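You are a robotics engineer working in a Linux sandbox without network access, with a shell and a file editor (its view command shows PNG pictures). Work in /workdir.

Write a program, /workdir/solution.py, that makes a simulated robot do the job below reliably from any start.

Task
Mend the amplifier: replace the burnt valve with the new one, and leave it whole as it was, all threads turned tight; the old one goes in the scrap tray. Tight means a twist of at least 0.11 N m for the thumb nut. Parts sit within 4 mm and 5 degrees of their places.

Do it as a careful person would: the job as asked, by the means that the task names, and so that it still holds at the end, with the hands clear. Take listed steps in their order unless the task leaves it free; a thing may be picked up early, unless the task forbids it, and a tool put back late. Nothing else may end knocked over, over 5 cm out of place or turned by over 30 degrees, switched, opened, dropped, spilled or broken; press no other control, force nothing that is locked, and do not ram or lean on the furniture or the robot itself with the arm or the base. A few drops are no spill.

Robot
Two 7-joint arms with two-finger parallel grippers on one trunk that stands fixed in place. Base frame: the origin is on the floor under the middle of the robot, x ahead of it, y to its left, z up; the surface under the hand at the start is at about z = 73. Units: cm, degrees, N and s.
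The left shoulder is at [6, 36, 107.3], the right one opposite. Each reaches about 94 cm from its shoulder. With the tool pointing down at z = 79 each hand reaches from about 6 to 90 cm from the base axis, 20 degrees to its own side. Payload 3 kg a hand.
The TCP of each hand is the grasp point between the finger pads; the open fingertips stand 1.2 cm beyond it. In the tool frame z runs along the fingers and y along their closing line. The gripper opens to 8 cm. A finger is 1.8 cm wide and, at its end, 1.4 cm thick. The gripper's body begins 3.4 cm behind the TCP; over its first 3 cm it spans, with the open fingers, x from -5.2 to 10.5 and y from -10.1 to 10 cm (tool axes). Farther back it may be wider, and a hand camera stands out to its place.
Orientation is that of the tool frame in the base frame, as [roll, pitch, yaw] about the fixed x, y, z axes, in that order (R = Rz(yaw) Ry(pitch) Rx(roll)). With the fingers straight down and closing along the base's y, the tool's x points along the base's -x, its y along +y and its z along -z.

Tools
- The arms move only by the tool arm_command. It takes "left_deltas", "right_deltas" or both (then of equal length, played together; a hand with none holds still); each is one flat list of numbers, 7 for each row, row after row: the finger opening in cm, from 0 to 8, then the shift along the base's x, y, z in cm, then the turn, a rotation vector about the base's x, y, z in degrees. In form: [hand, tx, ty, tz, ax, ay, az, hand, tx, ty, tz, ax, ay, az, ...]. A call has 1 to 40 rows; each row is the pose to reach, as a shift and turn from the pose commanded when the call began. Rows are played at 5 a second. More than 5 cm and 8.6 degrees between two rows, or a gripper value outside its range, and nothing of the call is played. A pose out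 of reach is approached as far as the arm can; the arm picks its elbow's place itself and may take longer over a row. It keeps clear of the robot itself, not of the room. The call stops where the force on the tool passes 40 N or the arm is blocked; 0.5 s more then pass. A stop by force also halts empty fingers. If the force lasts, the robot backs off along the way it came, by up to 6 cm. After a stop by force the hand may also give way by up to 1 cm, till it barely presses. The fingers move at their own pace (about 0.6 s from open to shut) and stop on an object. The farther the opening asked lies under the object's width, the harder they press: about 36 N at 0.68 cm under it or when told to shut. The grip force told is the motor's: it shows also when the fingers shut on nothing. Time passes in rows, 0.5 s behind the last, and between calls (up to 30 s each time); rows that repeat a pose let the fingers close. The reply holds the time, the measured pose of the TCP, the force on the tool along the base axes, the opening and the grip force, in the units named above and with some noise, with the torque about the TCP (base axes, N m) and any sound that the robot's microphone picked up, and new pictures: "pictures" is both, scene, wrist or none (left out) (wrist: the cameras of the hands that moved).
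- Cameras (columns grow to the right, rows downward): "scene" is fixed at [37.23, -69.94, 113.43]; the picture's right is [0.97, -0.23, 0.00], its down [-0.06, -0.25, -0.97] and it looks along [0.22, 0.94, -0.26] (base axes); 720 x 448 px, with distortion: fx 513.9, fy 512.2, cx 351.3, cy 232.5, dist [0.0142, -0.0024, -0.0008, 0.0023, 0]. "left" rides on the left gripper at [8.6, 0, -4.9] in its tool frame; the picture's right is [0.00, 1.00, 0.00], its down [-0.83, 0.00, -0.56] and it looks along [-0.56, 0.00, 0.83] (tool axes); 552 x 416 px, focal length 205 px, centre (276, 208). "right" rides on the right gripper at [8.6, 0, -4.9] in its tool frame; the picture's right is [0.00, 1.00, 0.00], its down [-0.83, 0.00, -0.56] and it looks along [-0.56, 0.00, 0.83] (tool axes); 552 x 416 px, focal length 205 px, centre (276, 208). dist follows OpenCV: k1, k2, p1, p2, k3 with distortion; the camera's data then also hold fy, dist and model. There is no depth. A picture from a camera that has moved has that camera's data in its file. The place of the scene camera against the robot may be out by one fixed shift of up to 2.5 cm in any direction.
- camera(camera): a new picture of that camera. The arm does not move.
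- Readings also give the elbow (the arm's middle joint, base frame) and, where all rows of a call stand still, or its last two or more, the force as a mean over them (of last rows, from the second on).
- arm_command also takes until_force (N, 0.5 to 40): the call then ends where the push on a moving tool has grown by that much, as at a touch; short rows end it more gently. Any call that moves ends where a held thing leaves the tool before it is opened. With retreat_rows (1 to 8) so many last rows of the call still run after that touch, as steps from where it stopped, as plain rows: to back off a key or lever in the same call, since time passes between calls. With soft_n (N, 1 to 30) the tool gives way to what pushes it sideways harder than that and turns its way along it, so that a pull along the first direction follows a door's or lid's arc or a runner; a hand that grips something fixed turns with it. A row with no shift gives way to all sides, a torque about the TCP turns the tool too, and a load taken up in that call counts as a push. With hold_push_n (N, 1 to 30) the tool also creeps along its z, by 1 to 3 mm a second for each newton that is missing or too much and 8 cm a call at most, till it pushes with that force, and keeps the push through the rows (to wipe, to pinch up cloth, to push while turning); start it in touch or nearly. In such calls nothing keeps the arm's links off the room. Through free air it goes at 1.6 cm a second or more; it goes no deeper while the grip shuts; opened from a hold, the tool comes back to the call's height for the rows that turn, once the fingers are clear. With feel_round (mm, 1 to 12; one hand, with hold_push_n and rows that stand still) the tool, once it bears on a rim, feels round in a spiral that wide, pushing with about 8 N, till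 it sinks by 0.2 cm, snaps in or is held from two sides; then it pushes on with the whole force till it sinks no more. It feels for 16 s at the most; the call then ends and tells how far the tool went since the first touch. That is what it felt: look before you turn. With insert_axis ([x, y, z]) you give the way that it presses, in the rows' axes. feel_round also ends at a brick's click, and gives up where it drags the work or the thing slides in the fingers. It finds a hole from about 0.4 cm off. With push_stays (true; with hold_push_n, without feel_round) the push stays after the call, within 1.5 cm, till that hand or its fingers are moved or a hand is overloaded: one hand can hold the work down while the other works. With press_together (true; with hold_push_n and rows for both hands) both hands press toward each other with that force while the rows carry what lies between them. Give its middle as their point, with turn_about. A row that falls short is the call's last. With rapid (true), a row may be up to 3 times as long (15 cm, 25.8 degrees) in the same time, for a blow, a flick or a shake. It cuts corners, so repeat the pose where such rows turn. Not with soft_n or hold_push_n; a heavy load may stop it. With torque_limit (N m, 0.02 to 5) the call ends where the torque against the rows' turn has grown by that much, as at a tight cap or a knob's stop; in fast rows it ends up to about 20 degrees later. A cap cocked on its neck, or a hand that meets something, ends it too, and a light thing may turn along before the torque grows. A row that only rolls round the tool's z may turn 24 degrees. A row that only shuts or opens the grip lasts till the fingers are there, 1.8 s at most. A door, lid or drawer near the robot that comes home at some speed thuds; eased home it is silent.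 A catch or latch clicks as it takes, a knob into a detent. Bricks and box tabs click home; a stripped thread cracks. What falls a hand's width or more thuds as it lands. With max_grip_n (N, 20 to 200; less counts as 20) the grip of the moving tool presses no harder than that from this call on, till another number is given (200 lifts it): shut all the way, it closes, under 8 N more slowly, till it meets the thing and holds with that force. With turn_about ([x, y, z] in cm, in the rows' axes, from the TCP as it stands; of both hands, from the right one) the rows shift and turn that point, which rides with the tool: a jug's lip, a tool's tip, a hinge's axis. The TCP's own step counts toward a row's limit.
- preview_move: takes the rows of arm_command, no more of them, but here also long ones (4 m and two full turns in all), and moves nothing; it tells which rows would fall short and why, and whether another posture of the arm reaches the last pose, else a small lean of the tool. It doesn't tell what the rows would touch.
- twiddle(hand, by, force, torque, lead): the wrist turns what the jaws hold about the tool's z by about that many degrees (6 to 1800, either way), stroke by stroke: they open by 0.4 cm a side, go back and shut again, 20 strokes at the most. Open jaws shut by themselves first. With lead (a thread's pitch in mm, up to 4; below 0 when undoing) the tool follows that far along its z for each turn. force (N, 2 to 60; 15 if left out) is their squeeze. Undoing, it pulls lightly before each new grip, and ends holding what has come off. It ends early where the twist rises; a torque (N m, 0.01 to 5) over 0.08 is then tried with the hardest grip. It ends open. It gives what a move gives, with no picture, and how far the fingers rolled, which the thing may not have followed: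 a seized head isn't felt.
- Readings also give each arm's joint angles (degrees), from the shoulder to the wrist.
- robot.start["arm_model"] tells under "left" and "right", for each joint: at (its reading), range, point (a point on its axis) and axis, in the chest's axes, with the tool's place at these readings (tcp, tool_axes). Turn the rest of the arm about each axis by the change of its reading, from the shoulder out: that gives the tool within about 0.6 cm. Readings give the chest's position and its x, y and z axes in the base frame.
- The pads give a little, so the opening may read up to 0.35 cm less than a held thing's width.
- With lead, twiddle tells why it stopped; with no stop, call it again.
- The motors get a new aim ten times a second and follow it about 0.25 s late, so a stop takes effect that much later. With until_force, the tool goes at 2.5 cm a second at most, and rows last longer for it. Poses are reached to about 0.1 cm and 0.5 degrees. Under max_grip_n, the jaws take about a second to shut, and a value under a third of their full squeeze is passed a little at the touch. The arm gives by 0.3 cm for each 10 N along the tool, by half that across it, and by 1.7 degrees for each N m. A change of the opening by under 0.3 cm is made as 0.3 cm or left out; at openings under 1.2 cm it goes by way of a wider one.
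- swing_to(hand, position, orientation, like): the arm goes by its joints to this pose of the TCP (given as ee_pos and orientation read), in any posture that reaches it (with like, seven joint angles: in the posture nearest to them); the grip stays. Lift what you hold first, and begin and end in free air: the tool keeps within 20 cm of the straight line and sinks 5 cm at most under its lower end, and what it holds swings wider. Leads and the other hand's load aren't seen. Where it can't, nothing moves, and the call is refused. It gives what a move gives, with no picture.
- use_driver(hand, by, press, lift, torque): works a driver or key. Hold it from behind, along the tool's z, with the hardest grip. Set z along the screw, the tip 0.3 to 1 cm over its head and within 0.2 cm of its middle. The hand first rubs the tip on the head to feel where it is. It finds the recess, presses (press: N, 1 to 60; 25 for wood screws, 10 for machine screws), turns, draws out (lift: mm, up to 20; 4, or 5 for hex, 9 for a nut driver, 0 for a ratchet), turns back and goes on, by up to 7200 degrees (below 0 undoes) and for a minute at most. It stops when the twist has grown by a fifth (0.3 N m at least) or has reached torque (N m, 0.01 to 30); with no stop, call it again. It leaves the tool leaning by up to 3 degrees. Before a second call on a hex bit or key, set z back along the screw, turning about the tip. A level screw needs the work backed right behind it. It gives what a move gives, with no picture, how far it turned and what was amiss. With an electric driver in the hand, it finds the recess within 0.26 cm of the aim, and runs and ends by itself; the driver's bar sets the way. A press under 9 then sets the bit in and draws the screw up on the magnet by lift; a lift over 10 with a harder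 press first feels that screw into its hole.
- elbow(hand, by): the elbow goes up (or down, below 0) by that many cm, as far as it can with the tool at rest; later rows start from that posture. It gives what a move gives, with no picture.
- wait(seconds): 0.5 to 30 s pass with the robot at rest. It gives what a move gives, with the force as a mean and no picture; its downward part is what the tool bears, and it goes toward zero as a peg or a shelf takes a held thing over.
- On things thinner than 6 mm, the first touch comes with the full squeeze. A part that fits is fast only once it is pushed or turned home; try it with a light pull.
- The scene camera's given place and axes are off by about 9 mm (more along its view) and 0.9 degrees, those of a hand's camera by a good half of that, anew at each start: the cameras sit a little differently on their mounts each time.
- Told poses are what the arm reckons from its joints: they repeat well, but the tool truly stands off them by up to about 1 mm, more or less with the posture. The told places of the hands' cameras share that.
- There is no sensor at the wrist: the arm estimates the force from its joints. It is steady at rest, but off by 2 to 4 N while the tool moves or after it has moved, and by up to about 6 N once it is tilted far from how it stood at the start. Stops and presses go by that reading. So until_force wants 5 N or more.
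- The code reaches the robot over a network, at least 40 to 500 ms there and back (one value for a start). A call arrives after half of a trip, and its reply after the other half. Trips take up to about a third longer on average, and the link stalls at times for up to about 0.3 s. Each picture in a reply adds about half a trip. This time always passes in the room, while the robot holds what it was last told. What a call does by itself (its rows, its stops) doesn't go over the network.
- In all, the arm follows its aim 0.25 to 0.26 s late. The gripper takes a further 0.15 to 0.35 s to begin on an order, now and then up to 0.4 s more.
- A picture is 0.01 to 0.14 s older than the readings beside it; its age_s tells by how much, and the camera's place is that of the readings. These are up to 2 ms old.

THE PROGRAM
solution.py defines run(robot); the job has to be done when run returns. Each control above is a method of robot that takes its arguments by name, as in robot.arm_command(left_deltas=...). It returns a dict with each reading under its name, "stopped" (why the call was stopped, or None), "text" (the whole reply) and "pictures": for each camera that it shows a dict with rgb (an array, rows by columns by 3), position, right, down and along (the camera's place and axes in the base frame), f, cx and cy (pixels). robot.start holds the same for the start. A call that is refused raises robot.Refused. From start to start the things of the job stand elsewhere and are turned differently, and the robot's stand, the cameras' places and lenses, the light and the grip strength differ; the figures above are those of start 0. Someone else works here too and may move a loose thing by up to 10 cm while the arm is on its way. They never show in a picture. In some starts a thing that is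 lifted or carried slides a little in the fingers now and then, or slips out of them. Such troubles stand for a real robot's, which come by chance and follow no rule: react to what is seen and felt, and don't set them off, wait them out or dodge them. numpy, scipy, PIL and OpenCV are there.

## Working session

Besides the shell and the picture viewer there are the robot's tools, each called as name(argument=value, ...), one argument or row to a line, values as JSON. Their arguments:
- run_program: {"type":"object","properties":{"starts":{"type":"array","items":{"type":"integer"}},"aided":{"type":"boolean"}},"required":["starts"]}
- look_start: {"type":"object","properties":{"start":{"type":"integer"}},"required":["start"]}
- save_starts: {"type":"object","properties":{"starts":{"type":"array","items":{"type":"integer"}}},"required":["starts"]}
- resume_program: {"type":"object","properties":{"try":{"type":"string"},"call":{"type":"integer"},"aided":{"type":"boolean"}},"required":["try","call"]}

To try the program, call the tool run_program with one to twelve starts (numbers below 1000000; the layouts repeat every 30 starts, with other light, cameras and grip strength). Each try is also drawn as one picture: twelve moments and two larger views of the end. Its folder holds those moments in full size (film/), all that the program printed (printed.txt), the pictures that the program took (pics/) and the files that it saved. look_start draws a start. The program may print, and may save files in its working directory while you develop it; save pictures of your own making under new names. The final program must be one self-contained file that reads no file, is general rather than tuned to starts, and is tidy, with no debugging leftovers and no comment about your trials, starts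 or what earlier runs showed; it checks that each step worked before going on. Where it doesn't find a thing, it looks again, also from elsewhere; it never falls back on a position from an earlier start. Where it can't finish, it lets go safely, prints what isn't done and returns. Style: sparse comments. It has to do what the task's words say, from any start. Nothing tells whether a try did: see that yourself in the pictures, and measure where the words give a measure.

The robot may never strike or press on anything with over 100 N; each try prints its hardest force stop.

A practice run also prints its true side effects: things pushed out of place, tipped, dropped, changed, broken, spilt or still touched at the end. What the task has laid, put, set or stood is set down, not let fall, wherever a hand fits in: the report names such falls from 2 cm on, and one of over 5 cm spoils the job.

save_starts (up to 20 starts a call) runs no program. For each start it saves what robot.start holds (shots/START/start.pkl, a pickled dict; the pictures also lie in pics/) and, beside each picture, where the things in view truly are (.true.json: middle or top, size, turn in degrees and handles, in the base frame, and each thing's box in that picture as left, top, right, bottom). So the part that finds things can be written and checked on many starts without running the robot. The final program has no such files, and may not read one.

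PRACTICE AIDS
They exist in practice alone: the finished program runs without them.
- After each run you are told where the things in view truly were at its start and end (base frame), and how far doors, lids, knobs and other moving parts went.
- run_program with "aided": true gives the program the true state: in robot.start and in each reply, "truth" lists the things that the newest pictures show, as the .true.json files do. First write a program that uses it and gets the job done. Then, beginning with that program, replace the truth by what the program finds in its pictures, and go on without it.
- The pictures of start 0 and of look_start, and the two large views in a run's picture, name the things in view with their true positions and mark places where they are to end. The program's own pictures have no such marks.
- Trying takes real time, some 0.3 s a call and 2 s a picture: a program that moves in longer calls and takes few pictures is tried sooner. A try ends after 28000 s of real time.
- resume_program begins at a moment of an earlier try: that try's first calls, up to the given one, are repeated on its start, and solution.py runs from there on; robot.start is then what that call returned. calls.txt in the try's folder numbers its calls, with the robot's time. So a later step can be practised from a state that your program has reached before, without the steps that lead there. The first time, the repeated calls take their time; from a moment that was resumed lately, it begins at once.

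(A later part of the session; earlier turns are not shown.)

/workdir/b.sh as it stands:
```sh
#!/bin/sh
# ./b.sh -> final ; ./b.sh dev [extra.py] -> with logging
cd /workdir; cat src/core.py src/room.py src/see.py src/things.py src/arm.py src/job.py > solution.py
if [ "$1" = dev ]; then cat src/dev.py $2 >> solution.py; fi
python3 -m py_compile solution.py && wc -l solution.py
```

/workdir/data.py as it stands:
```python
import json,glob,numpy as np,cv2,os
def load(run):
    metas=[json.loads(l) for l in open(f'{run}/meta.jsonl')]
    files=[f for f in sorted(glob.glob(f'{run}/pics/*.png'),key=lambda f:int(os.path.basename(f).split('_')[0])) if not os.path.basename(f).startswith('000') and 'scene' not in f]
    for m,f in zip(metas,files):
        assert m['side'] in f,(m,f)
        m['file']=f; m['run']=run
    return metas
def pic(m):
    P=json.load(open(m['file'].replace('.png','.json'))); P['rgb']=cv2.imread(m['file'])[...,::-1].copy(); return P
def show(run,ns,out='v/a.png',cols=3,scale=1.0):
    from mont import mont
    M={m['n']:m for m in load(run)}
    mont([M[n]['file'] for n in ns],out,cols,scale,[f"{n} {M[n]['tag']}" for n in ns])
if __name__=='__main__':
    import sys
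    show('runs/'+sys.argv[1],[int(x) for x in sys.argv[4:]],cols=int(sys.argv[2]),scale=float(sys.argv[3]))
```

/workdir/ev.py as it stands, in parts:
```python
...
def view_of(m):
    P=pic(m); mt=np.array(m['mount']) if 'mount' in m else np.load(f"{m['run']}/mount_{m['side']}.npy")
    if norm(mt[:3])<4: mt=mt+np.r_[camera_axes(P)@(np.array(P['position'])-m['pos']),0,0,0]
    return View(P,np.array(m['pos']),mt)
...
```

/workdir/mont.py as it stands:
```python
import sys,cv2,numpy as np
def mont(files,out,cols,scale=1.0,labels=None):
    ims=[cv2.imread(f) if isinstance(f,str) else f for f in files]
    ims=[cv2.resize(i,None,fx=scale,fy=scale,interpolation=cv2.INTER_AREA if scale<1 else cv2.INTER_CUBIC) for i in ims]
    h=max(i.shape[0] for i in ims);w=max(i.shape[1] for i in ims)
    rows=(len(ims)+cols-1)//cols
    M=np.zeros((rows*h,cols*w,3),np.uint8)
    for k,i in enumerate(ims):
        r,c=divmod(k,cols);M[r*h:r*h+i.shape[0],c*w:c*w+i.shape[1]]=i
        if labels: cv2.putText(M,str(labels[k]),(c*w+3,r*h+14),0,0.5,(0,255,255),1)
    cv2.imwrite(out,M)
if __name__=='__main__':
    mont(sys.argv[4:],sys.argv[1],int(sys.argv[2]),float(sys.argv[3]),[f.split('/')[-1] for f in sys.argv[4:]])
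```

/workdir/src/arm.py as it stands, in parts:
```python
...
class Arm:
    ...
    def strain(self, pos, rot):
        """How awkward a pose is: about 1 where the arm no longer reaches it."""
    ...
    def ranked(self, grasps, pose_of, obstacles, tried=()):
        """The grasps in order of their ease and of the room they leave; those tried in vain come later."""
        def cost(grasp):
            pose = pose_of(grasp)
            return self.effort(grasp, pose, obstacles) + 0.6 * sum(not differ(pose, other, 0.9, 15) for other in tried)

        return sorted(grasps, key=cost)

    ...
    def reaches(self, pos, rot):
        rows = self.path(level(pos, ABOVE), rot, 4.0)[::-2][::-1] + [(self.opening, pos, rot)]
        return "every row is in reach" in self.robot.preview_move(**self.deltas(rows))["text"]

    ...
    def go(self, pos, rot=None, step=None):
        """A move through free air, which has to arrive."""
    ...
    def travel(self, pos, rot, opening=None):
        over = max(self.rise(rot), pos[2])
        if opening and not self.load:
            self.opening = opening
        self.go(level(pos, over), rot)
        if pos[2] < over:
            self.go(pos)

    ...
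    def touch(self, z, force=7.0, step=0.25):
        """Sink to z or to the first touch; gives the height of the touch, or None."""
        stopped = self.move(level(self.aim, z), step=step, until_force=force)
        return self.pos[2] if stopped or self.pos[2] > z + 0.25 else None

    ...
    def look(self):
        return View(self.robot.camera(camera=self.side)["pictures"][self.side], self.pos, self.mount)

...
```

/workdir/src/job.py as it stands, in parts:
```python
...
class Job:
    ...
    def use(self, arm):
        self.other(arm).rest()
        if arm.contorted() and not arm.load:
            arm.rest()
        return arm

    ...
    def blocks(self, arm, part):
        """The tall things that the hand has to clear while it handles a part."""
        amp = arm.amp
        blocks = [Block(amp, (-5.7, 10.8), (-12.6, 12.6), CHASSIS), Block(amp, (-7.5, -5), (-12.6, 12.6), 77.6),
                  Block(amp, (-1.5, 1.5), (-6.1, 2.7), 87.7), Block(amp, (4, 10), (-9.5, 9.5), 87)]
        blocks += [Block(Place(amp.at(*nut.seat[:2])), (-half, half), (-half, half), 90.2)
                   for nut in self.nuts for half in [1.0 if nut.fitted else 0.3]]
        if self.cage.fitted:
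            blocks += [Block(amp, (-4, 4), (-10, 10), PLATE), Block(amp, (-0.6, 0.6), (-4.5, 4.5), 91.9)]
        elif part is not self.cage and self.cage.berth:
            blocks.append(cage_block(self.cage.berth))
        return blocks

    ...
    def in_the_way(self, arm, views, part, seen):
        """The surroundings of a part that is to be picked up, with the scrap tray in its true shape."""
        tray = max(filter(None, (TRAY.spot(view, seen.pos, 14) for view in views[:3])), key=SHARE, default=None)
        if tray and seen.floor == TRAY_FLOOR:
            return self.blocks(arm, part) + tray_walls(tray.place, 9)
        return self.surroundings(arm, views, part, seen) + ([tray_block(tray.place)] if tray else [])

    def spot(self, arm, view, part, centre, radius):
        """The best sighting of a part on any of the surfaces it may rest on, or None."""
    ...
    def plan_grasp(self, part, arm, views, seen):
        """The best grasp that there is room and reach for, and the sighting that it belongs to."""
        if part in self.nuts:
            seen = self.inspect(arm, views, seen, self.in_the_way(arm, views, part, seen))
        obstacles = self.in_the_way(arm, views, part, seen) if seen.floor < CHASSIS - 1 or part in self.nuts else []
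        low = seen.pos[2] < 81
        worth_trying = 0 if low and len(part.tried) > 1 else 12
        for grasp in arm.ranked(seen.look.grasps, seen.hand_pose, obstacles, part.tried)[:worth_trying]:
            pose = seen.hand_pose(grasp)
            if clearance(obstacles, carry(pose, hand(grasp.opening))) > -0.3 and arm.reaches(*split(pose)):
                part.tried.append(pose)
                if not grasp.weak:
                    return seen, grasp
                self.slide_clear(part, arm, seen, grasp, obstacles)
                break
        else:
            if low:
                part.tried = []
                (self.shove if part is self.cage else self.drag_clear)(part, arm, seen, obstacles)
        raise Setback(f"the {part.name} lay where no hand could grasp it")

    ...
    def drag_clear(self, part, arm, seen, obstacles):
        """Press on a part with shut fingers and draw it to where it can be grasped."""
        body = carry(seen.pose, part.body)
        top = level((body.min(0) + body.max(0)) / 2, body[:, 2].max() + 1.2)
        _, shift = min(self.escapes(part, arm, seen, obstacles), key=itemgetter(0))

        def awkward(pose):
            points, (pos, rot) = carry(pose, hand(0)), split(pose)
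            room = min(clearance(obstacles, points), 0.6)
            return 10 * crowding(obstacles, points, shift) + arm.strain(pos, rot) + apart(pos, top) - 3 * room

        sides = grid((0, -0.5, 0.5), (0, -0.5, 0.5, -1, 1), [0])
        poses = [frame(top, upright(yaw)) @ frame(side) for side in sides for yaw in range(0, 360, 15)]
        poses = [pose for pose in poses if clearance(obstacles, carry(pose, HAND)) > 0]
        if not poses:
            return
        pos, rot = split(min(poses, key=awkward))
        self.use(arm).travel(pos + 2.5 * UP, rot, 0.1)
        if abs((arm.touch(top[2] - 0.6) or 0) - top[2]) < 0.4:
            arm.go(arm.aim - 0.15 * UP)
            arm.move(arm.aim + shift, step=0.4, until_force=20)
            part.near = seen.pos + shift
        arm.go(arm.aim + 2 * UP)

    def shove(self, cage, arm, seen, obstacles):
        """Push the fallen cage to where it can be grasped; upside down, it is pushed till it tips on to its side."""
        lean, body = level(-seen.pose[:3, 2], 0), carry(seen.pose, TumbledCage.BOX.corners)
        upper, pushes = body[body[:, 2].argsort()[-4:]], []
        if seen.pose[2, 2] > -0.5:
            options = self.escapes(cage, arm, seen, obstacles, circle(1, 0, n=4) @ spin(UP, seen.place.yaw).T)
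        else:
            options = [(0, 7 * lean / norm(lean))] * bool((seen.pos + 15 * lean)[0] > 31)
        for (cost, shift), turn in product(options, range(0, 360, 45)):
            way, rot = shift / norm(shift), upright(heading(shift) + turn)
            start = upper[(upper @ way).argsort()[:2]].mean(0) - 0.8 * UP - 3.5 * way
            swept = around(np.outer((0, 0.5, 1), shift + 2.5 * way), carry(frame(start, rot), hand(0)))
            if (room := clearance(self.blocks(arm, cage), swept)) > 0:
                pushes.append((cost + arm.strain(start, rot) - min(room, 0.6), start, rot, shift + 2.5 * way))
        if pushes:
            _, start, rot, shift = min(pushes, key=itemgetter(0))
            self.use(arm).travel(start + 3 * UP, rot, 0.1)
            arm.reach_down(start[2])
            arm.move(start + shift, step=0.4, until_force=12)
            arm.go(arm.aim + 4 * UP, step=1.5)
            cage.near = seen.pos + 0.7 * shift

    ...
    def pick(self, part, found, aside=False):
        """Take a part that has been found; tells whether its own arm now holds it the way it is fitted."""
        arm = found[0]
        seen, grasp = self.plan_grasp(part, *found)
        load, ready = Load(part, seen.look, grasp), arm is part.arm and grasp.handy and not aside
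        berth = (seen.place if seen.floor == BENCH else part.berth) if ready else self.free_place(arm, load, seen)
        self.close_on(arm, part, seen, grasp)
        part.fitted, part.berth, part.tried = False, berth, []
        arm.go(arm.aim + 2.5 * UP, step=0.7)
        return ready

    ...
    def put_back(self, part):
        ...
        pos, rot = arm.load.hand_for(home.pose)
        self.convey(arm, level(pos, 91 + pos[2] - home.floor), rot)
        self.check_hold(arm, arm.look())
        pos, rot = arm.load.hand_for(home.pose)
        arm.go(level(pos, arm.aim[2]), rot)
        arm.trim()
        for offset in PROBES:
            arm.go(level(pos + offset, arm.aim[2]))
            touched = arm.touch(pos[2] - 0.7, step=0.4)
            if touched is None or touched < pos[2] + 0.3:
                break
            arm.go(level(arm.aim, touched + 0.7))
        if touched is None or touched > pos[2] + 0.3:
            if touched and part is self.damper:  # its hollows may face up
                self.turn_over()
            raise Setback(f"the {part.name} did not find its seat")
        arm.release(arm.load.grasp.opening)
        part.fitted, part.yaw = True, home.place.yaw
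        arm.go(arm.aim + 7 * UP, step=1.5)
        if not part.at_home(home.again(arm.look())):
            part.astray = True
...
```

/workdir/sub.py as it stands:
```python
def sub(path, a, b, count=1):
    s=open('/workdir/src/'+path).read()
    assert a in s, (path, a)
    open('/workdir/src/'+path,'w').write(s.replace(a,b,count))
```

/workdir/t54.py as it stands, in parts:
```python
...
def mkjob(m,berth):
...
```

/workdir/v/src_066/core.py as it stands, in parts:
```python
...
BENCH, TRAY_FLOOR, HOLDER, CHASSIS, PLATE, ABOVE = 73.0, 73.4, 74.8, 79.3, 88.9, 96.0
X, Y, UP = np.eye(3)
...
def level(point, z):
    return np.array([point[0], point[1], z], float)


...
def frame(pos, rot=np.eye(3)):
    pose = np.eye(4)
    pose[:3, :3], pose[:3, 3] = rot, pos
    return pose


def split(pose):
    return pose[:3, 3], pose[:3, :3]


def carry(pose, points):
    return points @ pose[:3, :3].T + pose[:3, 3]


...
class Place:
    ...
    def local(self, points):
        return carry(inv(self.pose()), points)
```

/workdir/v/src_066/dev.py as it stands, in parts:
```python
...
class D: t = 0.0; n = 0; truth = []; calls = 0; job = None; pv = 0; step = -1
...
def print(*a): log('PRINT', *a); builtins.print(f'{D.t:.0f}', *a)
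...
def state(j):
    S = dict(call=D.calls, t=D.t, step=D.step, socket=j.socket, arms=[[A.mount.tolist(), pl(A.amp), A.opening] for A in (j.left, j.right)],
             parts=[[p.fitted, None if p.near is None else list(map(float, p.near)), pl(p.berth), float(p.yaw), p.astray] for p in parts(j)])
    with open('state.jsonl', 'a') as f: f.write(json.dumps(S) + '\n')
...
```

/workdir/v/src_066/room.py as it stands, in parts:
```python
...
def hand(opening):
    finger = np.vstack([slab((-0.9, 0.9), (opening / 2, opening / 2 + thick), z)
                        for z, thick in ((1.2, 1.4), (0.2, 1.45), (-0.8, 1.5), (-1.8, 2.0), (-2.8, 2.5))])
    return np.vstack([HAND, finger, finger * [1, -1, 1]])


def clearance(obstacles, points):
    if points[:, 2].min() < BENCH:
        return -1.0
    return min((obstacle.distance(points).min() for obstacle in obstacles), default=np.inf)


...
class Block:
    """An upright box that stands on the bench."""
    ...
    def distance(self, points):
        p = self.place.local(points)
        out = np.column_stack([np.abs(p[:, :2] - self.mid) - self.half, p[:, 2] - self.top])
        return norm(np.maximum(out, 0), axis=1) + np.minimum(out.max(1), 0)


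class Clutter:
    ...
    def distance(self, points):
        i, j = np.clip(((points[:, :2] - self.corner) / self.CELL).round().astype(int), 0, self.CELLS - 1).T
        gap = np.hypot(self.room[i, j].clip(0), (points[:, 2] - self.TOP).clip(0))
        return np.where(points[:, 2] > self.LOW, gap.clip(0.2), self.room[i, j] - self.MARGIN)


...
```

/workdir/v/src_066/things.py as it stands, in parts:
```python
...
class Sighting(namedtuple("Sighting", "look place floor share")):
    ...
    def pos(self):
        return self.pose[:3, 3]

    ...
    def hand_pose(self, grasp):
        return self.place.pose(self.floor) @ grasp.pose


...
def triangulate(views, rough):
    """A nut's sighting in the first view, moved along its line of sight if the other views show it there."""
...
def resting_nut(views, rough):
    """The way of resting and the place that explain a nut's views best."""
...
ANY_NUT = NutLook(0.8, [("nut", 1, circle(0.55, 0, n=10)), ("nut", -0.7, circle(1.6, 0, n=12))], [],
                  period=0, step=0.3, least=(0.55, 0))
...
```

```bash
cd /workdir && cat ev.py | head -30; cat > t69.py <<'EOF'
from t54 import *
M={m['n']:m for m in load('runs/069_start159')}
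J,A=mkjob(M[74],None); J.cage.fitted=True; J.nuts[0].fitted=True
V=[view_of(M[k]) for k in (72,73,74)]
nut=J.nuts[1]; J.decoys=[]
rough=ANY_NUT.spot(V[0],np.array([68,18,74.]),3)
seen=resting_nut(V,triangulate(V,rough)); print(seen.pos,seen.place.yaw)
obs=J.in_the_way(A,V,nut,seen)
try: J.drag_clear(nut,A,seen,obs)
except Stop as e:
    import traceback; f=[f for f,_ in traceback.walk_tb(e.__traceback__) if f.f_code.co_name=='drag_clear'][0].f_locals
    print('   drag',f['top'].round(2),f['pos'].round(2),'x',f['rot'][:,0].round(2),f['shift'].round(1))
    for dz in (0,2.5,3.6): print([round(clearance([o],carry(frame(f['pos']+dz*UP,f['rot']),hand(0))),2) for o in f['obstacles']])
EOF
./b.sh; python3 t69.py
```

```text
import runpy,sys,time
from data import *
from mont import mont
G={}
exec(''.join(open(f'src/{f}.py').read() for f in ('core','room','see','things','arm','job')),G)
globals().update({k:v for k,v in G.items() if not k.startswith('__')})
def tr(m,name): return [t for t in m['truth'] if t['name']==name]
def view_of(m):
    P=pic(m); mt=np.array(m['mount']) if 'mount' in m else np.load(f"{m['run']}/mount_{m['side']}.npy")
    if norm(mt[:3])<4: mt=mt+np.r_[camera_axes(P)@(np.array(P['position'])-m['pos']),0,0,0]
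    return View(P,np.array(m['pos']),mt)
def draw(view,parts,centre,w=60,size=280,col=(0,0,255)):
    u=view.project(np.array(centre,float)); s=size/w
    im=cv2.warpAffine(view.picture['rgb'][...,::-1],np.array([[s,0,size/2-s*u[0]],[0,s,size/2-s*u[1]]]),(size,size),flags=cv2.INTER_CUBIC)
    for p in parts:
        h=cv2.convexHull(np.float32((view.project(p)-u)*s+size/2)); cv2.polylines(im,[np.int32(h*16)],True,col,1,cv2.LINE_AA,4)
    return im
1893 solution.py
[68.21 18.11 73.98] -17.5
   drag [68.06 18.11 76.16] [67.7  19.17 76.16] x [0.71 0.71 0.  ] [-4.   6.9  0. ]
[np.float64(0.11), np.float64(8.91), np.float64(8.7), np.float64(0.29), np.float64(6.01), np.float64(3.09), np.float64(19.75), np.float64(17.23), np.float64(1.87), np.float64(8.07), np.float64(1.2), np.float64(0.36)]
[np.float64(0.83), np.float64(9.77), np.float64(9.07), np.float64(0.29), np.float64(6.03), np.float64(3.12), np.float64(19.76), np.float64(17.24), np.float64(2.04), np.float64(8.07), np.float64(1.67), np.float64(0.36)]
[np.float64(0.89), np.float64(10.31), np.float64(9.07), np.float64(0.29), np.float64(6.21), np.float64(3.31), np.float64(19.81), np.float64(17.3), np.float64(2.04), np.float64(8.07), np.float64(2.56), np.float64(0.36)]
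```

View /workdir/v/a.png

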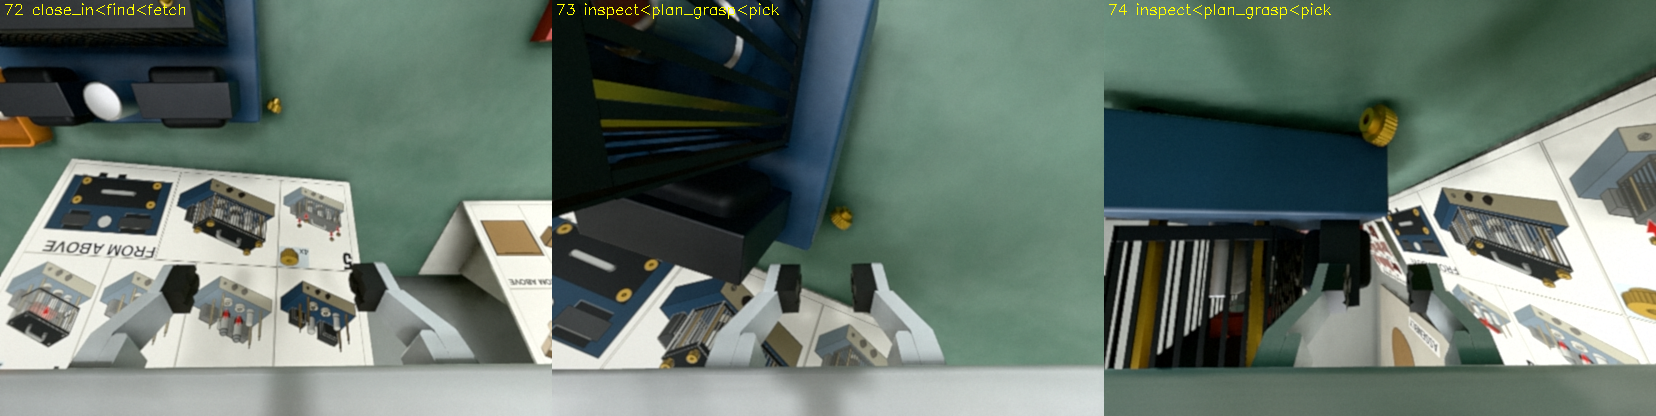

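```bash
cd /workdir && python3 - <<'EOF'
from sub import sub
sub('job.py', 'Block(amp, (4, 10), (-9.5, 9.5), 87)]', 'Block(amp, (4, 10.4), (-9.9, 9.9), 87)]')
sub('job.py', 'self.use(arm).travel(pos + 2.5 * UP, rot, 0.1)', 'self.use(arm).travel(level(pos, PLATE), rot, 0.1)')
sub('job.py', 'self.use(arm).travel(start + 3 * UP, rot, 0.1)', 'self.use(arm).travel(level(start, PLATE), rot, 0.1)')
sub('job.py', '''            touched = arm.touch(pos[2] - 0.7, step=0.4)
            if touched is None or touched < pos[2] + 0.3:
                break
            arm.go(level(arm.aim, touched + 0.7))
''', '''            touched = arm.touch(pos[2] - 0.7)
            if touched and 0.3 < touched - pos[2] < 0.7:  # it rubs on its way in
                touched = arm.touch(pos[2] - 0.7)
            if touched is None or touched < pos[2] + 0.3:
                break
            arm.go(level(arm.aim, max(touched + 0.7, pos[2] + 1.7)))
''')
EOF
grep -n "PLATE, \|PLATE =" src/things.py src/core.py | head -3; awk 'length>120' src/*.py | grep -v "log(\|wrap_fn" | head -3; ./b.sh; python3 t69.py; grep "STEP 10\|STEP 11" runs/069_start1032/log.txt; python3 -c "
import json
for l in open('runs/069_start159/state.jsonl'):
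    s=json.loads(l); print(s['call'],s['t'],s['step'])" | tail -8
cat > e27.py <<'EOF'

_steps = Job.steps
LIMIT = {1032: 2}
_att = Job.attempt
def att(j, step, *w):
    if D.step >= (11 if D.t < 1030 and D.step < 12 else 13) and step not in (j.finish, j.let_go): return False
    return _att(j, step, *w)
Job.attempt = att
EOF
```

```text
src/things.py:298:CAGE_PLATE, BAR = grid((-7, -2, 2, 7), (-2, 2), [0]), 2.5 * UP
src/core.py:13:BENCH, TRAY_FLOOR, HOLDER, CHASSIS, PLATE, ABOVE = 73.0, 73.4, 74.8, 79.3, 88.9, 96.0
        print(json.dumps(dict(n=s.n, tag=tag, side=A.side, pos=A.pos.tolist(), rot=A.rot.tolist(), gap=A.gap, truth=r['truth'])), file=META, flush=True)
        P = s.pic; q = np.array([P['right'], P['down'], P['along']]) @ (p - P['position']); u = (np.array([P['cx'], P['cy']]) + P['f'] * q[:2] / q[2]).round().astype(int)
        B = [Block(s.amp, (-5.7, 10.8), (-12.6, 12.6), 79.3), Block(s.amp, (-7.5, -5), (-12.6, 12.6), 77.6), Block(s.amp, (-3.6, 10.8), (-10, 10), 90)]
1895 solution.py
[68.21 18.11 73.98] -17.5
   762 c318 STEP 10 valve damper
  1083 c507 STEP 11 valve cage
449 1050.3 13
469 1092.7 13
487 1135.4 13
610 1397.0 14
667 1547.9 15
725 1701.7 16
728 1708.1 16
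819 1811.2 16
```

```bash
cd /workdir && grep -n "class Grasp" -B2 -A75 src/things.py | cut -c1-140; grep -n "def pinches" -A45 src/things.py | cut -c1-140 | head -5; grep -n "RESTING_NUTS" src/things.py
```

```text
206:    return max((climb(look, yaw) for look in RESTING_NUTS for yaw in range(0, look.period or 1, 45)), key=SHARE)
263:RESTING_NUTS = [NUT,
```

```bash
cd /workdir && cat > t70.py <<'EOF'
from t54 import *
M={m['n']:m for m in load('runs/069_start159')}
for n in (72,76,80):
    J,A=mkjob(M[n+2],None); J.cage.fitted=True; J.nuts[0].fitted=True
    V=[view_of(M[k]) for k in (n,n+1,n+2)]
    nut=J.nuts[1]; J.decoys=[]
    rough=ANY_NUT.spot(V[0],np.array([68,18,74.]),3)
    seen=resting_nut(V,triangulate(V,rough)); print(seen.pos,seen.place.yaw, A.amp.local(seen.pos), len(seen.look.grasps))
    obs=J.in_the_way(A,V,nut,seen)
    for g in A.ranked(seen.look.grasps, seen.hand_pose, obs)[:6]:
        P=seen.hand_pose(g); pts=carry(P,hand(g.opening))
        print('  ',round(g.cost,2),g.width,P[:3,2].round(2),P[:3,0].round(2),'strain',round(A.strain(*split(P)),2),round(clearance(obs,pts),2),int(np.argmin([o.distance(pts).min() for o in obs])),len(obs))
EOF
python3 t70.py
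```

```text
[68.21 18.11 73.98] -17.5 [ 9.63002797 14.0541958  73.98      ] 314
   0.8 1.3 [-0.02 -0.42 -0.91] [ 0.04  0.91 -0.42] strain 0.07 -0.68 11 12
   1.05 1.3 [ 0.1  -0.25 -0.96] [ 0.33  0.92 -0.2 ] strain 0.08 -0.42 0 12
   0.89 1.3 [ 0.16 -0.73 -0.67] [ 0.14 -0.65  0.74] strain 0.29 -0.39 0 12
   0.89 1.3 [-0.03 -0.74 -0.67] [-0.03 -0.67  0.74] strain 0.09 -0.68 11 12
   0.75 1.3 [-0.01 -0.21 -0.98] [ 0.04  0.98 -0.21] strain 0.06 -0.85 0 12
   0.8 1.3 [ 0.09 -0.41 -0.91] [-0.2   0.88 -0.42] strain 0.06 -0.85 0 12
[68.23 18.14 73.98] 343.0 [ 9.65010293 14.08414569 73.98      ] 314
   1.05 1.3 [ 0.03 -0.27 -0.96] [ 0.55  0.81 -0.2 ] strain 0.1 -0.32 0 12
   0.8 1.3 [-0.01 -0.42 -0.91] [ 0.03  0.91 -0.42] strain 0.07 -0.68 11 12
   1.05 1.3 [ 0.1  -0.25 -0.96] [ 0.32  0.92 -0.2 ] strain 0.08 -0.42 0 12
   0.89 1.3 [ 0.17 -0.72 -0.67] [ 0.15 -0.65  0.74] strain 0.32 -0.38 0 12
   0.89 1.3 [-0.03 -0.74 -0.67] [-0.02 -0.67  0.74] strain 0.09 -0.68 11 12
   0.75 1.3 [-0.01 -0.21 -0.98] [ 0.03  0.98 -0.21] strain 0.06 -0.85 0 12
[68.21 18.11 73.98] -21.0 [ 9.63002797 14.0541958  73.98      ] 314
   0.89 1.3 [ 0.12 -0.73 -0.67] [ 0.1  -0.66  0.74] strain 0.09 -0.23 0 12
   0.8 1.3 [ 0.07 -0.42 -0.91] [-0.14  0.9  -0.42] strain 0.07 -0.68 11 12
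   1.05 1.3 [ 0.08 -0.25 -0.96] [ 0.38  0.9  -0.2 ] strain 0.08 -0.45 11 12
   1.05 1.3 [ 0.02 -0.27 -0.96] [ 0.6   0.77 -0.2 ] strain 0.1 -0.48 0 12
   0.8 1.3 [-0.04 -0.42 -0.91] [ 0.09  0.9  -0.42] strain 0.08 -0.75 11 12
   0.75 1.3 [-0.02 -0.21 -0.98] [ 0.1   0.97 -0.21] strain 0.06 -0.85 0 12
```

```bash
cd /workdir && sed -n 1,75p src/things.py | cut -c1-130; sed -n 236,282p src/things.py | cut -c1-130
```

```text
# The things of the job

STUDS, STUD_END = corners(2.8, 8.8, 0), circle(0.24, 88.75, 89.87)
SOCKETS = (-4.6, 1.2)
CHASSIS_MARKS = [("blue", 0.5, grid((-4, -1, 2, 5), (-11.6, 11.6), [CHASSIS])),
                 ("bench", -0.6, grid((-5, 0, 5), (-11, 0, 11), [CHASSIS]))]
CAGED_AMP = CHASSIS_MARKS + [("dark", 0.7, grid((-3, -2, 2, 3), (-6, -3, 0, 3, 6), [PLATE]))]
WHOLE_AMP = CAGED_AMP + [("brass", 1, around(STUDS, circle(0.5, 90.2, n=5)))]
OPEN_AMP = CHASSIS_MARKS + [("blue", 0.5, grid((-4.8, -3.8), np.linspace(-11, 11, 8), [CHASSIS])),
                            ("blue", -0.5, grid((-4, -1, 2, 5), (-13.6, 13.6), [CHASSIS])),
                            ("blue", -0.3, grid([-6.8], np.linspace(-11, 11, 8), [CHASSIS]))]
VALVE_CAP = np.vstack([circle(radius, 0) for radius in (0.3, 0.6, 0.9)])
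VALVE_FOOT = grid([-1.2], (-0.7, 0, 0.7), (80.6, 81.3, 82))
LYING = spin(Y, 90)

SHARE = attrgetter("share")
Grasp = namedtuple("Grasp", "pose opening width cost handy turn askew weak", defaults=(0, False, np.eye(3), 0, False))


def stud_marks(nuts, caged):
    """The marks of the four studs, each with its nut or bare."""
    inner, outer = [], []
    for nut in nuts:
        stud = level(nut.seat, 0)
        if nut.fitted:
            inner.append(stud + circle(0.8, 89.5, 90.2, n=12))
            outer.append(stud + circle(1.25, 89.5, 90.2, n=12))
        else:
            inner.append(stud + circle(0.18, 88.9, 89.35, 89.8, n=8))
            outer.append(stud + np.vstack([circle(0.42, 89.4, 89.9, n=8), circle(0.15, 90.15, n=8)]))
        if not caged:
            inner.append(stud + circle(0.3, 83, 85, 87, 88.4, n=8))
            outer.append(stud + circle(0.65, 83, 85, 87, 88.4, n=8))
    return [("olive", 1, np.vstack(inner)), ("olive", -0.5, np.vstack(outer))]


def tray_block(place):
    return Block(place, (-6.25, 6.25), (-4.25, 4.25), 76.2)


def cage_block(place):
    return Block(place, (-10, 10), (-4, 4), 85.7)


def tray_walls(place, thick):
    return ([Block(place, (-6 - thick, 6 + thick), (side * 3.95, side * (3.95 + thick)), 76.2) for side in (1, -1)]
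            + [Block(place, (side * 5.95, side * (5.95 + thick)), (-4, 4), 76.2) for side in (1, -1)])


def nut_pixel(view, top):
    """Where the view shows the middle of a nut's top that is expected near this point, or None."""
    if not view.inside(view.project(top), 15):
        return None
    place, alike = search(view, NUT.marks, top - 0.425 * UP, 2.4, 0.2, [0])
    found, share = fit(view, lambda n: [level(n, top[2]) + circle(n[2], 0)], [*place.xy, 1], np.array([0.5, 0.5, 0.1]))
    return view.project(level(found, top[2])) if alike > 0.5 and share > 0.75 else None


class Look(namedtuple("Look", "height marks pieces grasps colours tilt period step sharp least slack",
                      defaults=(None, (), np.eye(3), 180, 0.8, True, (0.6, 0.4), None))):
    """How a thing looks in one way of resting, with its origin `height` above the support."""

    def pose(self, place, floor):
        return place.pose(floor + self.height) @ frame(0, self.tilt)

    def outlines(self, pose):
        return [carry(pose, piece) for piece in self.pieces]

    def refine(self, view, place, floor):
        numbers, share = fit(view, lambda n: self.outlines(self.pose(Place(n, n[2]), floor)), [*place.xy, place.yaw],
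                             np.array([0.5, 0.5, 4.0]), self.colours, self.sharp)
        return Sighting(self, Place(numbers, numbers[2] if self.period else 0), floor, share)

def bar_grasps(z, opening, width, offsets):
    return [Grasp(frame([dx, 0, z], upright(flip)), opening, width, 0.3 * bool(dx or flip), not (dx or flip))
            for dx, flip in product(offsets, (0, 180))]


def valve_grasps():
    """The grasp by the base, then skewed, leaning and fingertip grasps for tight corners."""
    grasps, skews, depths = [], sorted(range(-40, 41, 10), key=abs), ((0, 0), (-12, 0.7), (12, 0.7), (0, 1.58))
    for along, flip, skew, (roll, back) in product((-2.1, -1, 0, 1, 2, 3), (0, 180), skews, depths):
        handy = not grasps
        rot = spin(UP, skew) @ spin(X, roll) @ upright(flip)
        askew = (3.3 + 1.8 * abs(np.sin(np.radians(skew)))) / np.cos(np.radians(skew)) - 3.3
        cost = 0.3 * (not handy) + 0.004 * abs(skew) + 0.02 * abs(along) + 0.3 * back ** 2
        pose = frame([along, 0, 1.55] - back * rot[:, 2], rot)
        grasps.append(Grasp(pose, 4.3 + askew, 2.6 if back > 1 else 3.05, cost, handy, askew=askew, weak=back > 1))
    return grasps


NUT_BODY = np.vstack([circle(0.98, -0.425, 0.425), circle(0.58, -0.875)])
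NUT_FACES = [circle(0.98, -0.425, 0.425), circle(0.55, -0.875, -0.425), circle(0.98, 0.425), circle(0.98, -0.425),
             circle(0.55, -0.875), circle(0.25, 0.425), circle(0.25, -0.875)]
NUT = NutLook(0.875, [("brass", 1, circle(0.62, 0.425, n=8)), ("brass", -0.6, circle(1.25, 0.425, n=12)),
                      ("brass", -0.15, circle(0, 0.425, n=1))],
              [NUT_BODY, circle(0.24, 0.425), circle(0.98, 0.425)], nut_grasps(),
              period=0, step=0.3, least=(0.4, 0.5), slack=(0.35, 7))
ANY_NUT = NutLook(0.8, [("nut", 1, circle(0.55, 0, n=10)), ("nut", -0.7, circle(1.6, 0, n=12))], [],
                  period=0, step=0.3, least=(0.55, 0))
RESTING_NUTS = [NUT,
                ANY_NUT._replace(height=0.425, tilt=spin(Y, 180), grasps=tipping_grasps(0.425, 73, range(0, 360, 30))),
                ANY_NUT._replace(height=1.0, tilt=spin(Y, 53), period=360, grasps=tipping_grasps(1.0, 53)),
                ANY_NUT._replace(height=0.98, tilt=spin(Y, 90), period=360, grasps=tipping_grasps(0.98, 70))]

CAGE = CageLook(9.7, [("dark", 1, grid(np.linspace(-9.5, 9.5, 8), (-3.5, -1.8, 1.8, 3.5), [0])),
                      ("dark", -0.5, border(10.6, 4.6, 0)), ("light", 0.2, grid((-3, -1.5, 0, 1.5, 3), [0], [2.9]))],
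                [corners(10, 4, 0)], bar_grasps(12.2, 4.0, 0.92, [0]), ("dark",), least=(0.55, 0.35), slack=(0.25, 1.5))
DAMPER = Look(1.5, [("red", 1, grid(np.linspace(-4.6, 4.6, 6), (-1.6, 0, 1.6), [0])),
                    ("red", -0.7, border(5.6, 2.6, 0))],
              [corners(5, 2, 0, -1.5)], bar_grasps(1.4, 5.5, 3.94, (0, -2, 2, -4, 4)), ("red",),
              least=(0.7, 0.5), slack=(0.2, 2))
BY_ITS_END = Grasp(frame([4, 0, 0.75], spin(Y, 90) @ upright(0)), 5.5, 3.94, turn=spin(Y, -90))
TRAY = TrayLook(3.2, [("orange", 1, np.vstack([border(5.8, 3.8, 0), border(5.2, 3.2, 0)])),
                      ("orange", -0.5, border(6.9, 4.9, 0))],
                [np.vstack([corners(6.25, 3.6, 0, -3.1), corners(5.6, 4.25, 0, -3.1)])],
                colours=("orange",), least=(0.4, 0.45))

BESIDE_VALVE = np.vstack([grid((-2.5, -1, 0.5, 2, 3.5), (-2.3, 2.3), [0]), grid((-5.6, 5.6), (-1, 0, 1), [0])])
VALVE = Look(1.55, [("brown", 1, grid((-2.8, -2.1, -1.4), (-1, 0, 1), [0])),
```

```bash
cd /workdir && grep -n "^def nut_grasps" -A32 src/things.py | cut -c1-130; grep -n "def tipping_grasps" -A22 src/things.py | cut -c1-130; grep -n "^def slab" -A6 src/core.py
```

```text
225:def nut_grasps():
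226-    from_above = [Grasp(frame(1.42 * UP, upright(yaw)), 3.0, 1.88, handy=True) for yaw in range(0, 360, 15)]
227-    return from_above + rescue_grasps(0.875)
228-
229-
230-def tipping_grasps(height, turn, yaws=(0,)):
231-    """Leaning pinches from which the wrist turns a nut's top upward."""
232-    return [Grasp(pinch(height, yaw, flip, share * turn), 3.0, 1.88, turn=spin(spin(UP, yaw) @ Y, -turn))
233-            for yaw, (flip, share) in product(yaws, ((0, 0.66), (180, 0.34)))] + rescue_grasps(height)
234-
235-
236-def bar_grasps(z, opening, width, offsets):
237-    return [Grasp(frame([dx, 0, z], upright(flip)), opening, width, 0.3 * bool(dx or flip), not (dx or flip))
238-            for dx, flip in product(offsets, (0, 180))]
239-
240-
241-def valve_grasps():
242-    """The grasp by the base, then skewed, leaning and fingertip grasps for tight corners."""
243-    grasps, skews, depths = [], sorted(range(-40, 41, 10), key=abs), ((0, 0), (-12, 0.7), (12, 0.7), (0, 1.58))
244-    for along, flip, skew, (roll, back) in product((-2.1, -1, 0, 1, 2, 3), (0, 180), skews, depths):
245-        handy = not grasps
246-        rot = spin(UP, skew) @ spin(X, roll) @ upright(flip)
247-        askew = (3.3 + 1.8 * abs(np.sin(np.radians(skew)))) / np.cos(np.radians(skew)) - 3.3
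248-        cost = 0.3 * (not handy) + 0.004 * abs(skew) + 0.02 * abs(along) + 0.3 * back ** 2
249-        pose = frame([along, 0, 1.55] - back * rot[:, 2], rot)
250-        grasps.append(Grasp(pose, 4.3 + askew, 2.6 if back > 1 else 3.05, cost, handy, askew=askew, weak=back > 1))
251-    return grasps
252-
253-
254-NUT_BODY = np.vstack([circle(0.98, -0.425, 0.425), circle(0.58, -0.875)])
255-NUT_FACES = [circle(0.98, -0.425, 0.425), circle(0.55, -0.875, -0.425), circle(0.98, 0.425), circle(0.98, -0.425),
256-             circle(0.55, -0.875), circle(0.25, 0.425), circle(0.25, -0.875)]
257-NUT = NutLook(0.875, [("brass", 1, circle(0.62, 0.425, n=8)), ("brass", -0.6, circle(1.25, 0.425, n=12)),
230:def tipping_grasps(height, turn, yaws=(0,)):
231-    """Leaning pinches from which the wrist turns a nut's top upward."""
232-    return [Grasp(pinch(height, yaw, flip, share * turn), 3.0, 1.88, turn=spin(spin(UP, yaw) @ Y, -turn))
233-            for yaw, (flip, share) in product(yaws, ((0, 0.66), (180, 0.34)))] + rescue_grasps(height)
234-
235-
236-def bar_grasps(z, opening, width, offsets):
237-    return [Grasp(frame([dx, 0, z], upright(flip)), opening, width, 0.3 * bool(dx or flip), not (dx or flip))
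238-            for dx, flip in product(offsets, (0, 180))]
239-
240-
241-def valve_grasps():
242-    """The grasp by the base, then skewed, leaning and fingertip grasps for tight corners."""
243-    grasps, skews, depths = [], sorted(range(-40, 41, 10), key=abs), ((0, 0), (-12, 0.7), (12, 0.7), (0, 1.58))
244-    for along, flip, skew, (roll, back) in product((-2.1, -1, 0, 1, 2, 3), (0, 180), skews, depths):
245-        handy = not grasps
246-        rot = spin(UP, skew) @ spin(X, roll) @ upright(flip)
247-        askew = (3.3 + 1.8 * abs(np.sin(np.radians(skew)))) / np.cos(np.radians(skew)) - 3.3
248-        cost = 0.3 * (not handy) + 0.004 * abs(skew) + 0.02 * abs(along) + 0.3 * back ** 2
249-        pose = frame([along, 0, 1.55] - back * rot[:, 2], rot)
250-        grasps.append(Grasp(pose, 4.3 + askew, 2.6 if back > 1 else 3.05, cost, handy, askew=askew, weak=back > 1))
251-    return grasps
252-
93:def slab(xs, ys, z):
94-    return grid(*(np.linspace(lo, hi, int((hi - lo) / 0.7) + 2) for lo, hi in (xs, ys)), [z])
95-
96-
97-def around(centres, *points):
98-    return (centres[:, None] + np.vstack(points)).reshape(-1, 3)
99-
```

```bash
cd /workdir && grep -n "^class Part" -A22 src/things.py | cut -c1-130; grep -n "^def rescue_grasps" -B8 -A12 src/things.py | cut -c1-130
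```

```text
394:class Part:
395-    """A movable thing: the arm that fits it, its seat on the amplifier (x, y, yaw, floor), and where it is."""
396-
397-    def __init__(self, name, look, body, arm, seat=None, parking=None, yaws=(0, 45, -45, 90, -90, 135, -135, 180),
398-                 sure=0, lookout=97, tumbled=None):
399-        self.name, self.look, self.tumbled, self.body, self.arm = name, look, tumbled, body, arm
400-        self.seat, self.parking, self.yaws, self.sure, self.lookout = seat, parking, yaws, sure, lookout
401-        self.fitted, self.yaw = seat is not None, seat[2] if seat else 0.0
402-        self.near, self.berth, self.tried, self.laid, self.astray = None, None, [], [], False
403-
404-    def spot(self, view, centre, radius, floor=BENCH, allowed=None):
405-        seen = self.look.spot(view, centre, radius, floor, allowed)
406-        if seen and self.look.period == 180:
407-            seen.place.yaw = self.yaw + wrap(seen.place.yaw - self.yaw, 180)
408-        return seen
409-
410-    def spot_anyhow(self, views, centre, radius):
411-        """A sighting in whatever attitude."""
412-        guesses = (box.locate(views, centre, radius, self.arm.amp.at(20)[0]) for box in self.tumbled.BOXES)
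413-        pose, alike = max(guesses, key=itemgetter(1))
414-        pose = pose @ frame(0, spin(UP, 180 * (abs(wrap(heading(pose[:, 0]) - self.yaw)) > 90)))
415-        place = Place.of(pose)
416-        level_ones = (Sighting(self.look, place, floor, alike) for floor in (BENCH, self.seat[3]))
209-def pinch(height, yaw, flip, lean, roll=0):
210-    """The hand, leaning about its closing line, with a small thing at this height well between its pads."""
211-    inward = spin(Y, lean) @ [-0.7, 0, 0.7] if lean else UP
212-    corner = spin(Y, lean) @ [0.9 * bool(lean), 0, -1.2]
213-    pos = 0.05 * abs(roll) * UP - inward * (height - 0.12) / inward[2] - corner
214-    return frame(height * UP, spin(UP, yaw) @ spin(X, roll)) @ frame(pos, spin(Y, lean) @ upright(flip))
215-
216-
217:def rescue_grasps(height):
218-    """Pinches from any side that get a nut out of a corner or from far away."""
219-    ways = product(range(0, 360, 15), (0, 180), (0, 12, 25, 48), (0, -10, 10))
220-    return [Grasp(pinch(height, yaw, flip, lean, roll), 3.0 if lean > 12 else 2.6, 1.3,
221-                  0.7 + 0.004 * lean + 0.03 * abs(roll), askew=0.7)
222-            for yaw, flip, lean, roll in ways if (lean or not flip) and not (roll and lean > 12)]
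223-
224-
225-def nut_grasps():
226-    from_above = [Grasp(frame(1.42 * UP, upright(yaw)), 3.0, 1.88, handy=True) for yaw in range(0, 360, 15)]
227-    return from_above + rescue_grasps(0.875)
228-
229-
```

```bash
cd /workdir && python3 - <<'EOF'
from sub import sub
sub('things.py', '''        self.near, self.berth, self.tried, self.laid, self.astray = None, None, [], [], False
''', '''        self.near, self.berth, self.tried, self.laid = None, None, [], []
        self.astray = self.hemmed_in = False
''')
sub('job.py', '''        worth_trying = 0 if low and len(part.tried) > 1 else 12
''', '''        worth_trying, overlap = 0 if low and len(part.tried) > 1 else 12, 0.55 if part.hemmed_in else 0.3
''')
sub('job.py', "hand(grasp.opening))) > -0.3 and arm.reaches(*split(pose)):", "hand(grasp.opening))) > -overlap and arm.reaches(*split(pose)):")
sub('job.py', '''        if not poses:
            return
        pos, rot = split(min(poses, key=awkward))
''', '''        part.hemmed_in = True
        if not poses:
            return
        pos, rot = split(min(poses, key=awkward))
''')
sub('job.py', '''            part.near = seen.pos + shift
        arm.go(arm.aim + 2 * UP)
''', '''            part.near, part.hemmed_in = seen.pos + shift, False
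        arm.go(arm.aim + 2 * UP)
''')
sub('job.py', "part.fitted, part.berth, part.tried = False, berth, []", "part.fitted, part.berth, part.tried, part.hemmed_in = False, berth, [], False")
EOF
cat > e27.py <<'EOF'

_att = Job.attempt
def att(j, step, *w):
    j.done = getattr(j, 'done', 0) + 1
    if j.done > (2 if D.step < 12 else 1) and step not in (j.finish, j.let_go): return False
    return _att(j, step, *w)
Job.attempt = att
EOF
python3 rs.py 069_start159:449 069_start1032:318 e27.py
```

```text
2044 solution.py
```

resume_program(
  try="069_start159",
  call=449,
  aided=true,
)

```text
start 159: the program ran to its end; ended at 1948 s after 456 calls; force stops 9, the hardest at 47 N; side effects: none; picture: runs/070_start159/film.png
truly, at the start (base frame, cm): valve cage middle [58.6, 4.0, 85.5], turned -90.0 degrees; valve middle [58.6, 5.2, 83.3], turned -90.0 degrees; valve middle [43.1, -15.4, 74.6], turned 127.0 degrees; thumb nut middle [55.8, 12.8, 89.5], turned -90.0 degrees; thumb nut middle [61.4, 12.8, 89.5], turned -90.0 degrees; thumb nut middle [55.8, -4.8, 89.5], turned -90.0 degrees; thumb nut middle [61.4, -4.8, 89.5], turned -90.0 degrees; burnt valve middle [58.6, -0.6, 83.3], turned -90.0 degrees; scrap top [68.3, -19.0, 73.4], turned -90.0 degrees; valve holder middle [55.3, -17.5, 73.9], turned -90.0 degrees; covered pickup middle [56.8, -32.3, 74.2], turned -94.0 degrees; scrap tray middle [68.3, -19.0, 74.6], turned -90.0 degrees; open-coil pickup middle [56.8, -39.5, 74.2], turned -87.0 degrees; tailpiece middle [71.3, -33.0, 73.7], turned -93.0 degrees
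truly, at the end (base frame, cm): valve cage middle [58.6, 4.0, 85.5], turned -90.0 degrees; valve middle [58.6, 5.2, 83.3], turned -90.0 degrees; valve middle [58.6, -0.6, 83.3], turned 123.0 degrees; thumb nut middle [55.8, 12.8, 89.5], turned -104.0 degrees; thumb nut middle [68.2, 18.0, 74.0], turned -91.0 degrees; thumb nut middle [48.0, -12.5, 73.6], turned -77.0 degrees; thumb nut middle [49.1, -22.9, 73.6], turned -74.0 degrees; burnt valve middle [68.1, -18.9, 74.9], turned 0.0 degrees; scrap top [68.3, -19.0, 73.4], turned -90.0 degrees; saddle box middle [52.1, 50.0, 73.8], turned -94.0 degrees; open-coil pickup middle [56.8, -39.5, 74.2], turned -87.0 degrees; jack box middle [59.7, 49.8, 73.9], turned -87.0 degrees; pick tin middle [52.3, 59.5, 73.8], turned -85.0 degrees; covered pickup middle [56.8, -32.3, 74.2], turned -94.0 degrees; pin box middle [59.9, 59.2, 73.8], turned -96.0 degrees; brown parts box right side middle [44.9, 68.9, 73.1], turned to 0.0 degrees (shut 90.0, open 0.0)
truly, parts that move: brown parts box right side turns from 90 (shut) to 0 (open) degrees: 0 at the start, 0 to 0 on the way, 0 at the end; brown parts box right back ear turns from 90 (shut) to 0 (open) degrees: 0 at the start, 0 to 0 on the way, 0 at the end; brown parts box right front ear turns from 90 (shut) to 0 (open) degrees: -0 at the start, -0 to -0 on the way, -0 at the end
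1070 Setback: the thumb nut lay where no hand could grasp it
1127 Setback: the fingers did not get hold of the thumb nut
1172 Setback: the left hand did not get where it was sent
1230 Setback: the thumb nut lay where no hand could grasp it
1281 Setback: the thumb nut lay where no hand could grasp it
1309 Setback: the thumb nut lay where no hand could grasp it
1362 Setback: the left hand did not get where it was sent
1409 Setback: the left hand did not get where it was sent
1436 Setback: the thumb nut lay where no hand could grasp it
1496 Setback: the fingers met something on their way in
1541 Setback: the left hand did not get where it was sent
1568 Setback: the thumb nut lay where no hand could grasp it
1631 Setback: the left hand did not get where it was sent
1659 Setback: the thumb nut lay where no hand could grasp it
1713 Setback: the left hand did not get where it was sent
1742 Setback: the thumb nut lay where no hand could grasp it
1793 Setback: the left hand did not get where it was sent
1840 Setback: the left hand did not get where it was sent
1869 Setback: the thumb nut lay where no hand could grasp it
1926 Setback: the left hand did not get where it was sent
1948 Not done: turn a thumb nut tight; turn a thumb nut tight; turn a thumb nut tight
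```

resume_program(
  try="069_start1032",
  call=318,
  aided=true,
)

```text
start 1032: the program ran to its end; ended at 1161 s after 225 calls; force stops 1, the hardest at 40 N; side effects: none; picture: runs/071_start1032/film.png
truly, at the start (base frame, cm): valve cage middle [58.6, 9.0, 85.5], turned -90.0 degrees; valve middle [58.6, 10.2, 83.3], turned -90.0 degrees; valve middle [42.4, 9.7, 74.5], turned -147.0 degrees; thumb nut middle [55.8, 17.8, 89.5], turned -90.0 degrees; thumb nut middle [61.4, 17.8, 89.5], turned -90.0 degrees; thumb nut middle [55.8, 0.2, 89.5], turned -90.0 degrees; thumb nut middle [61.4, 0.2, 89.5], turned -90.0 degrees; burnt valve middle [58.6, 4.4, 83.3], turned -90.0 degrees; scrap top [68.3, -14.0, 73.4], turned -90.0 degrees; valve amp middle [61.2, 9.0, 81.4], turned -90.0 degrees; valve holder middle [55.3, -12.5, 73.9], turned -90.0 degrees
truly, at the end (base frame, cm): valve cage middle [58.6, 9.0, 85.5], turned -90.0 degrees; valve middle [58.6, 10.2, 83.3], turned -90.0 degrees; valve middle [58.6, 4.4, 83.3], turned -172.0 degrees; thumb nut middle [46.5, 25.4, 73.6], turned -81.0 degrees; thumb nut middle [47.6, 31.5, 73.6], turned -81.0 degrees; thumb nut middle [41.9, -13.5, 73.6], turned -88.0 degrees; thumb nut middle [47.6, -13.4, 73.6], turned -79.0 degrees; burnt valve middle [68.5, -13.8, 74.9], turned 0.0 degrees; scrap top [68.3, -14.0, 73.4], turned -90.0 degrees; saddle box middle [52.1, 55.0, 73.8], turned -94.0 degrees; open-coil pickup middle [56.8, -34.5, 74.2], turned -87.0 degrees; jack box middle [59.7, 54.8, 73.9], turned -87.0 degrees; pick tin middle [52.3, 64.5, 73.8], turned -85.0 degrees; covered pickup middle [56.8, -27.3, 74.2], turned -94.0 degrees; guitar body middle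 [65.7, -63.0, 77.0], turned -90.0 degrees; pin box middle [59.9, 64.2, 73.8], turned -96.0 degrees
truly, parts that move: brown parts box right side turns from 90 (shut) to 0 (open) degrees: 0 at the start, 0 to 0 on the way, 0 at the end; brown parts box right back ear turns from 90 (shut) to 0 (open) degrees: 0 at the start, 0 to 0 on the way, 0 at the end; brown parts box right front ear turns from 90 (shut) to 0 (open) degrees: -0 at the start, -0 to -0 on the way, -0 at the end
887 Setback: the valve damper did not find its seat
1033 Setback: the valve damper did not find its seat
1160 Not done: turn a thumb nut tight; turn a thumb nut tight; turn a thumb nut tight; turn a thumb nut tight
```

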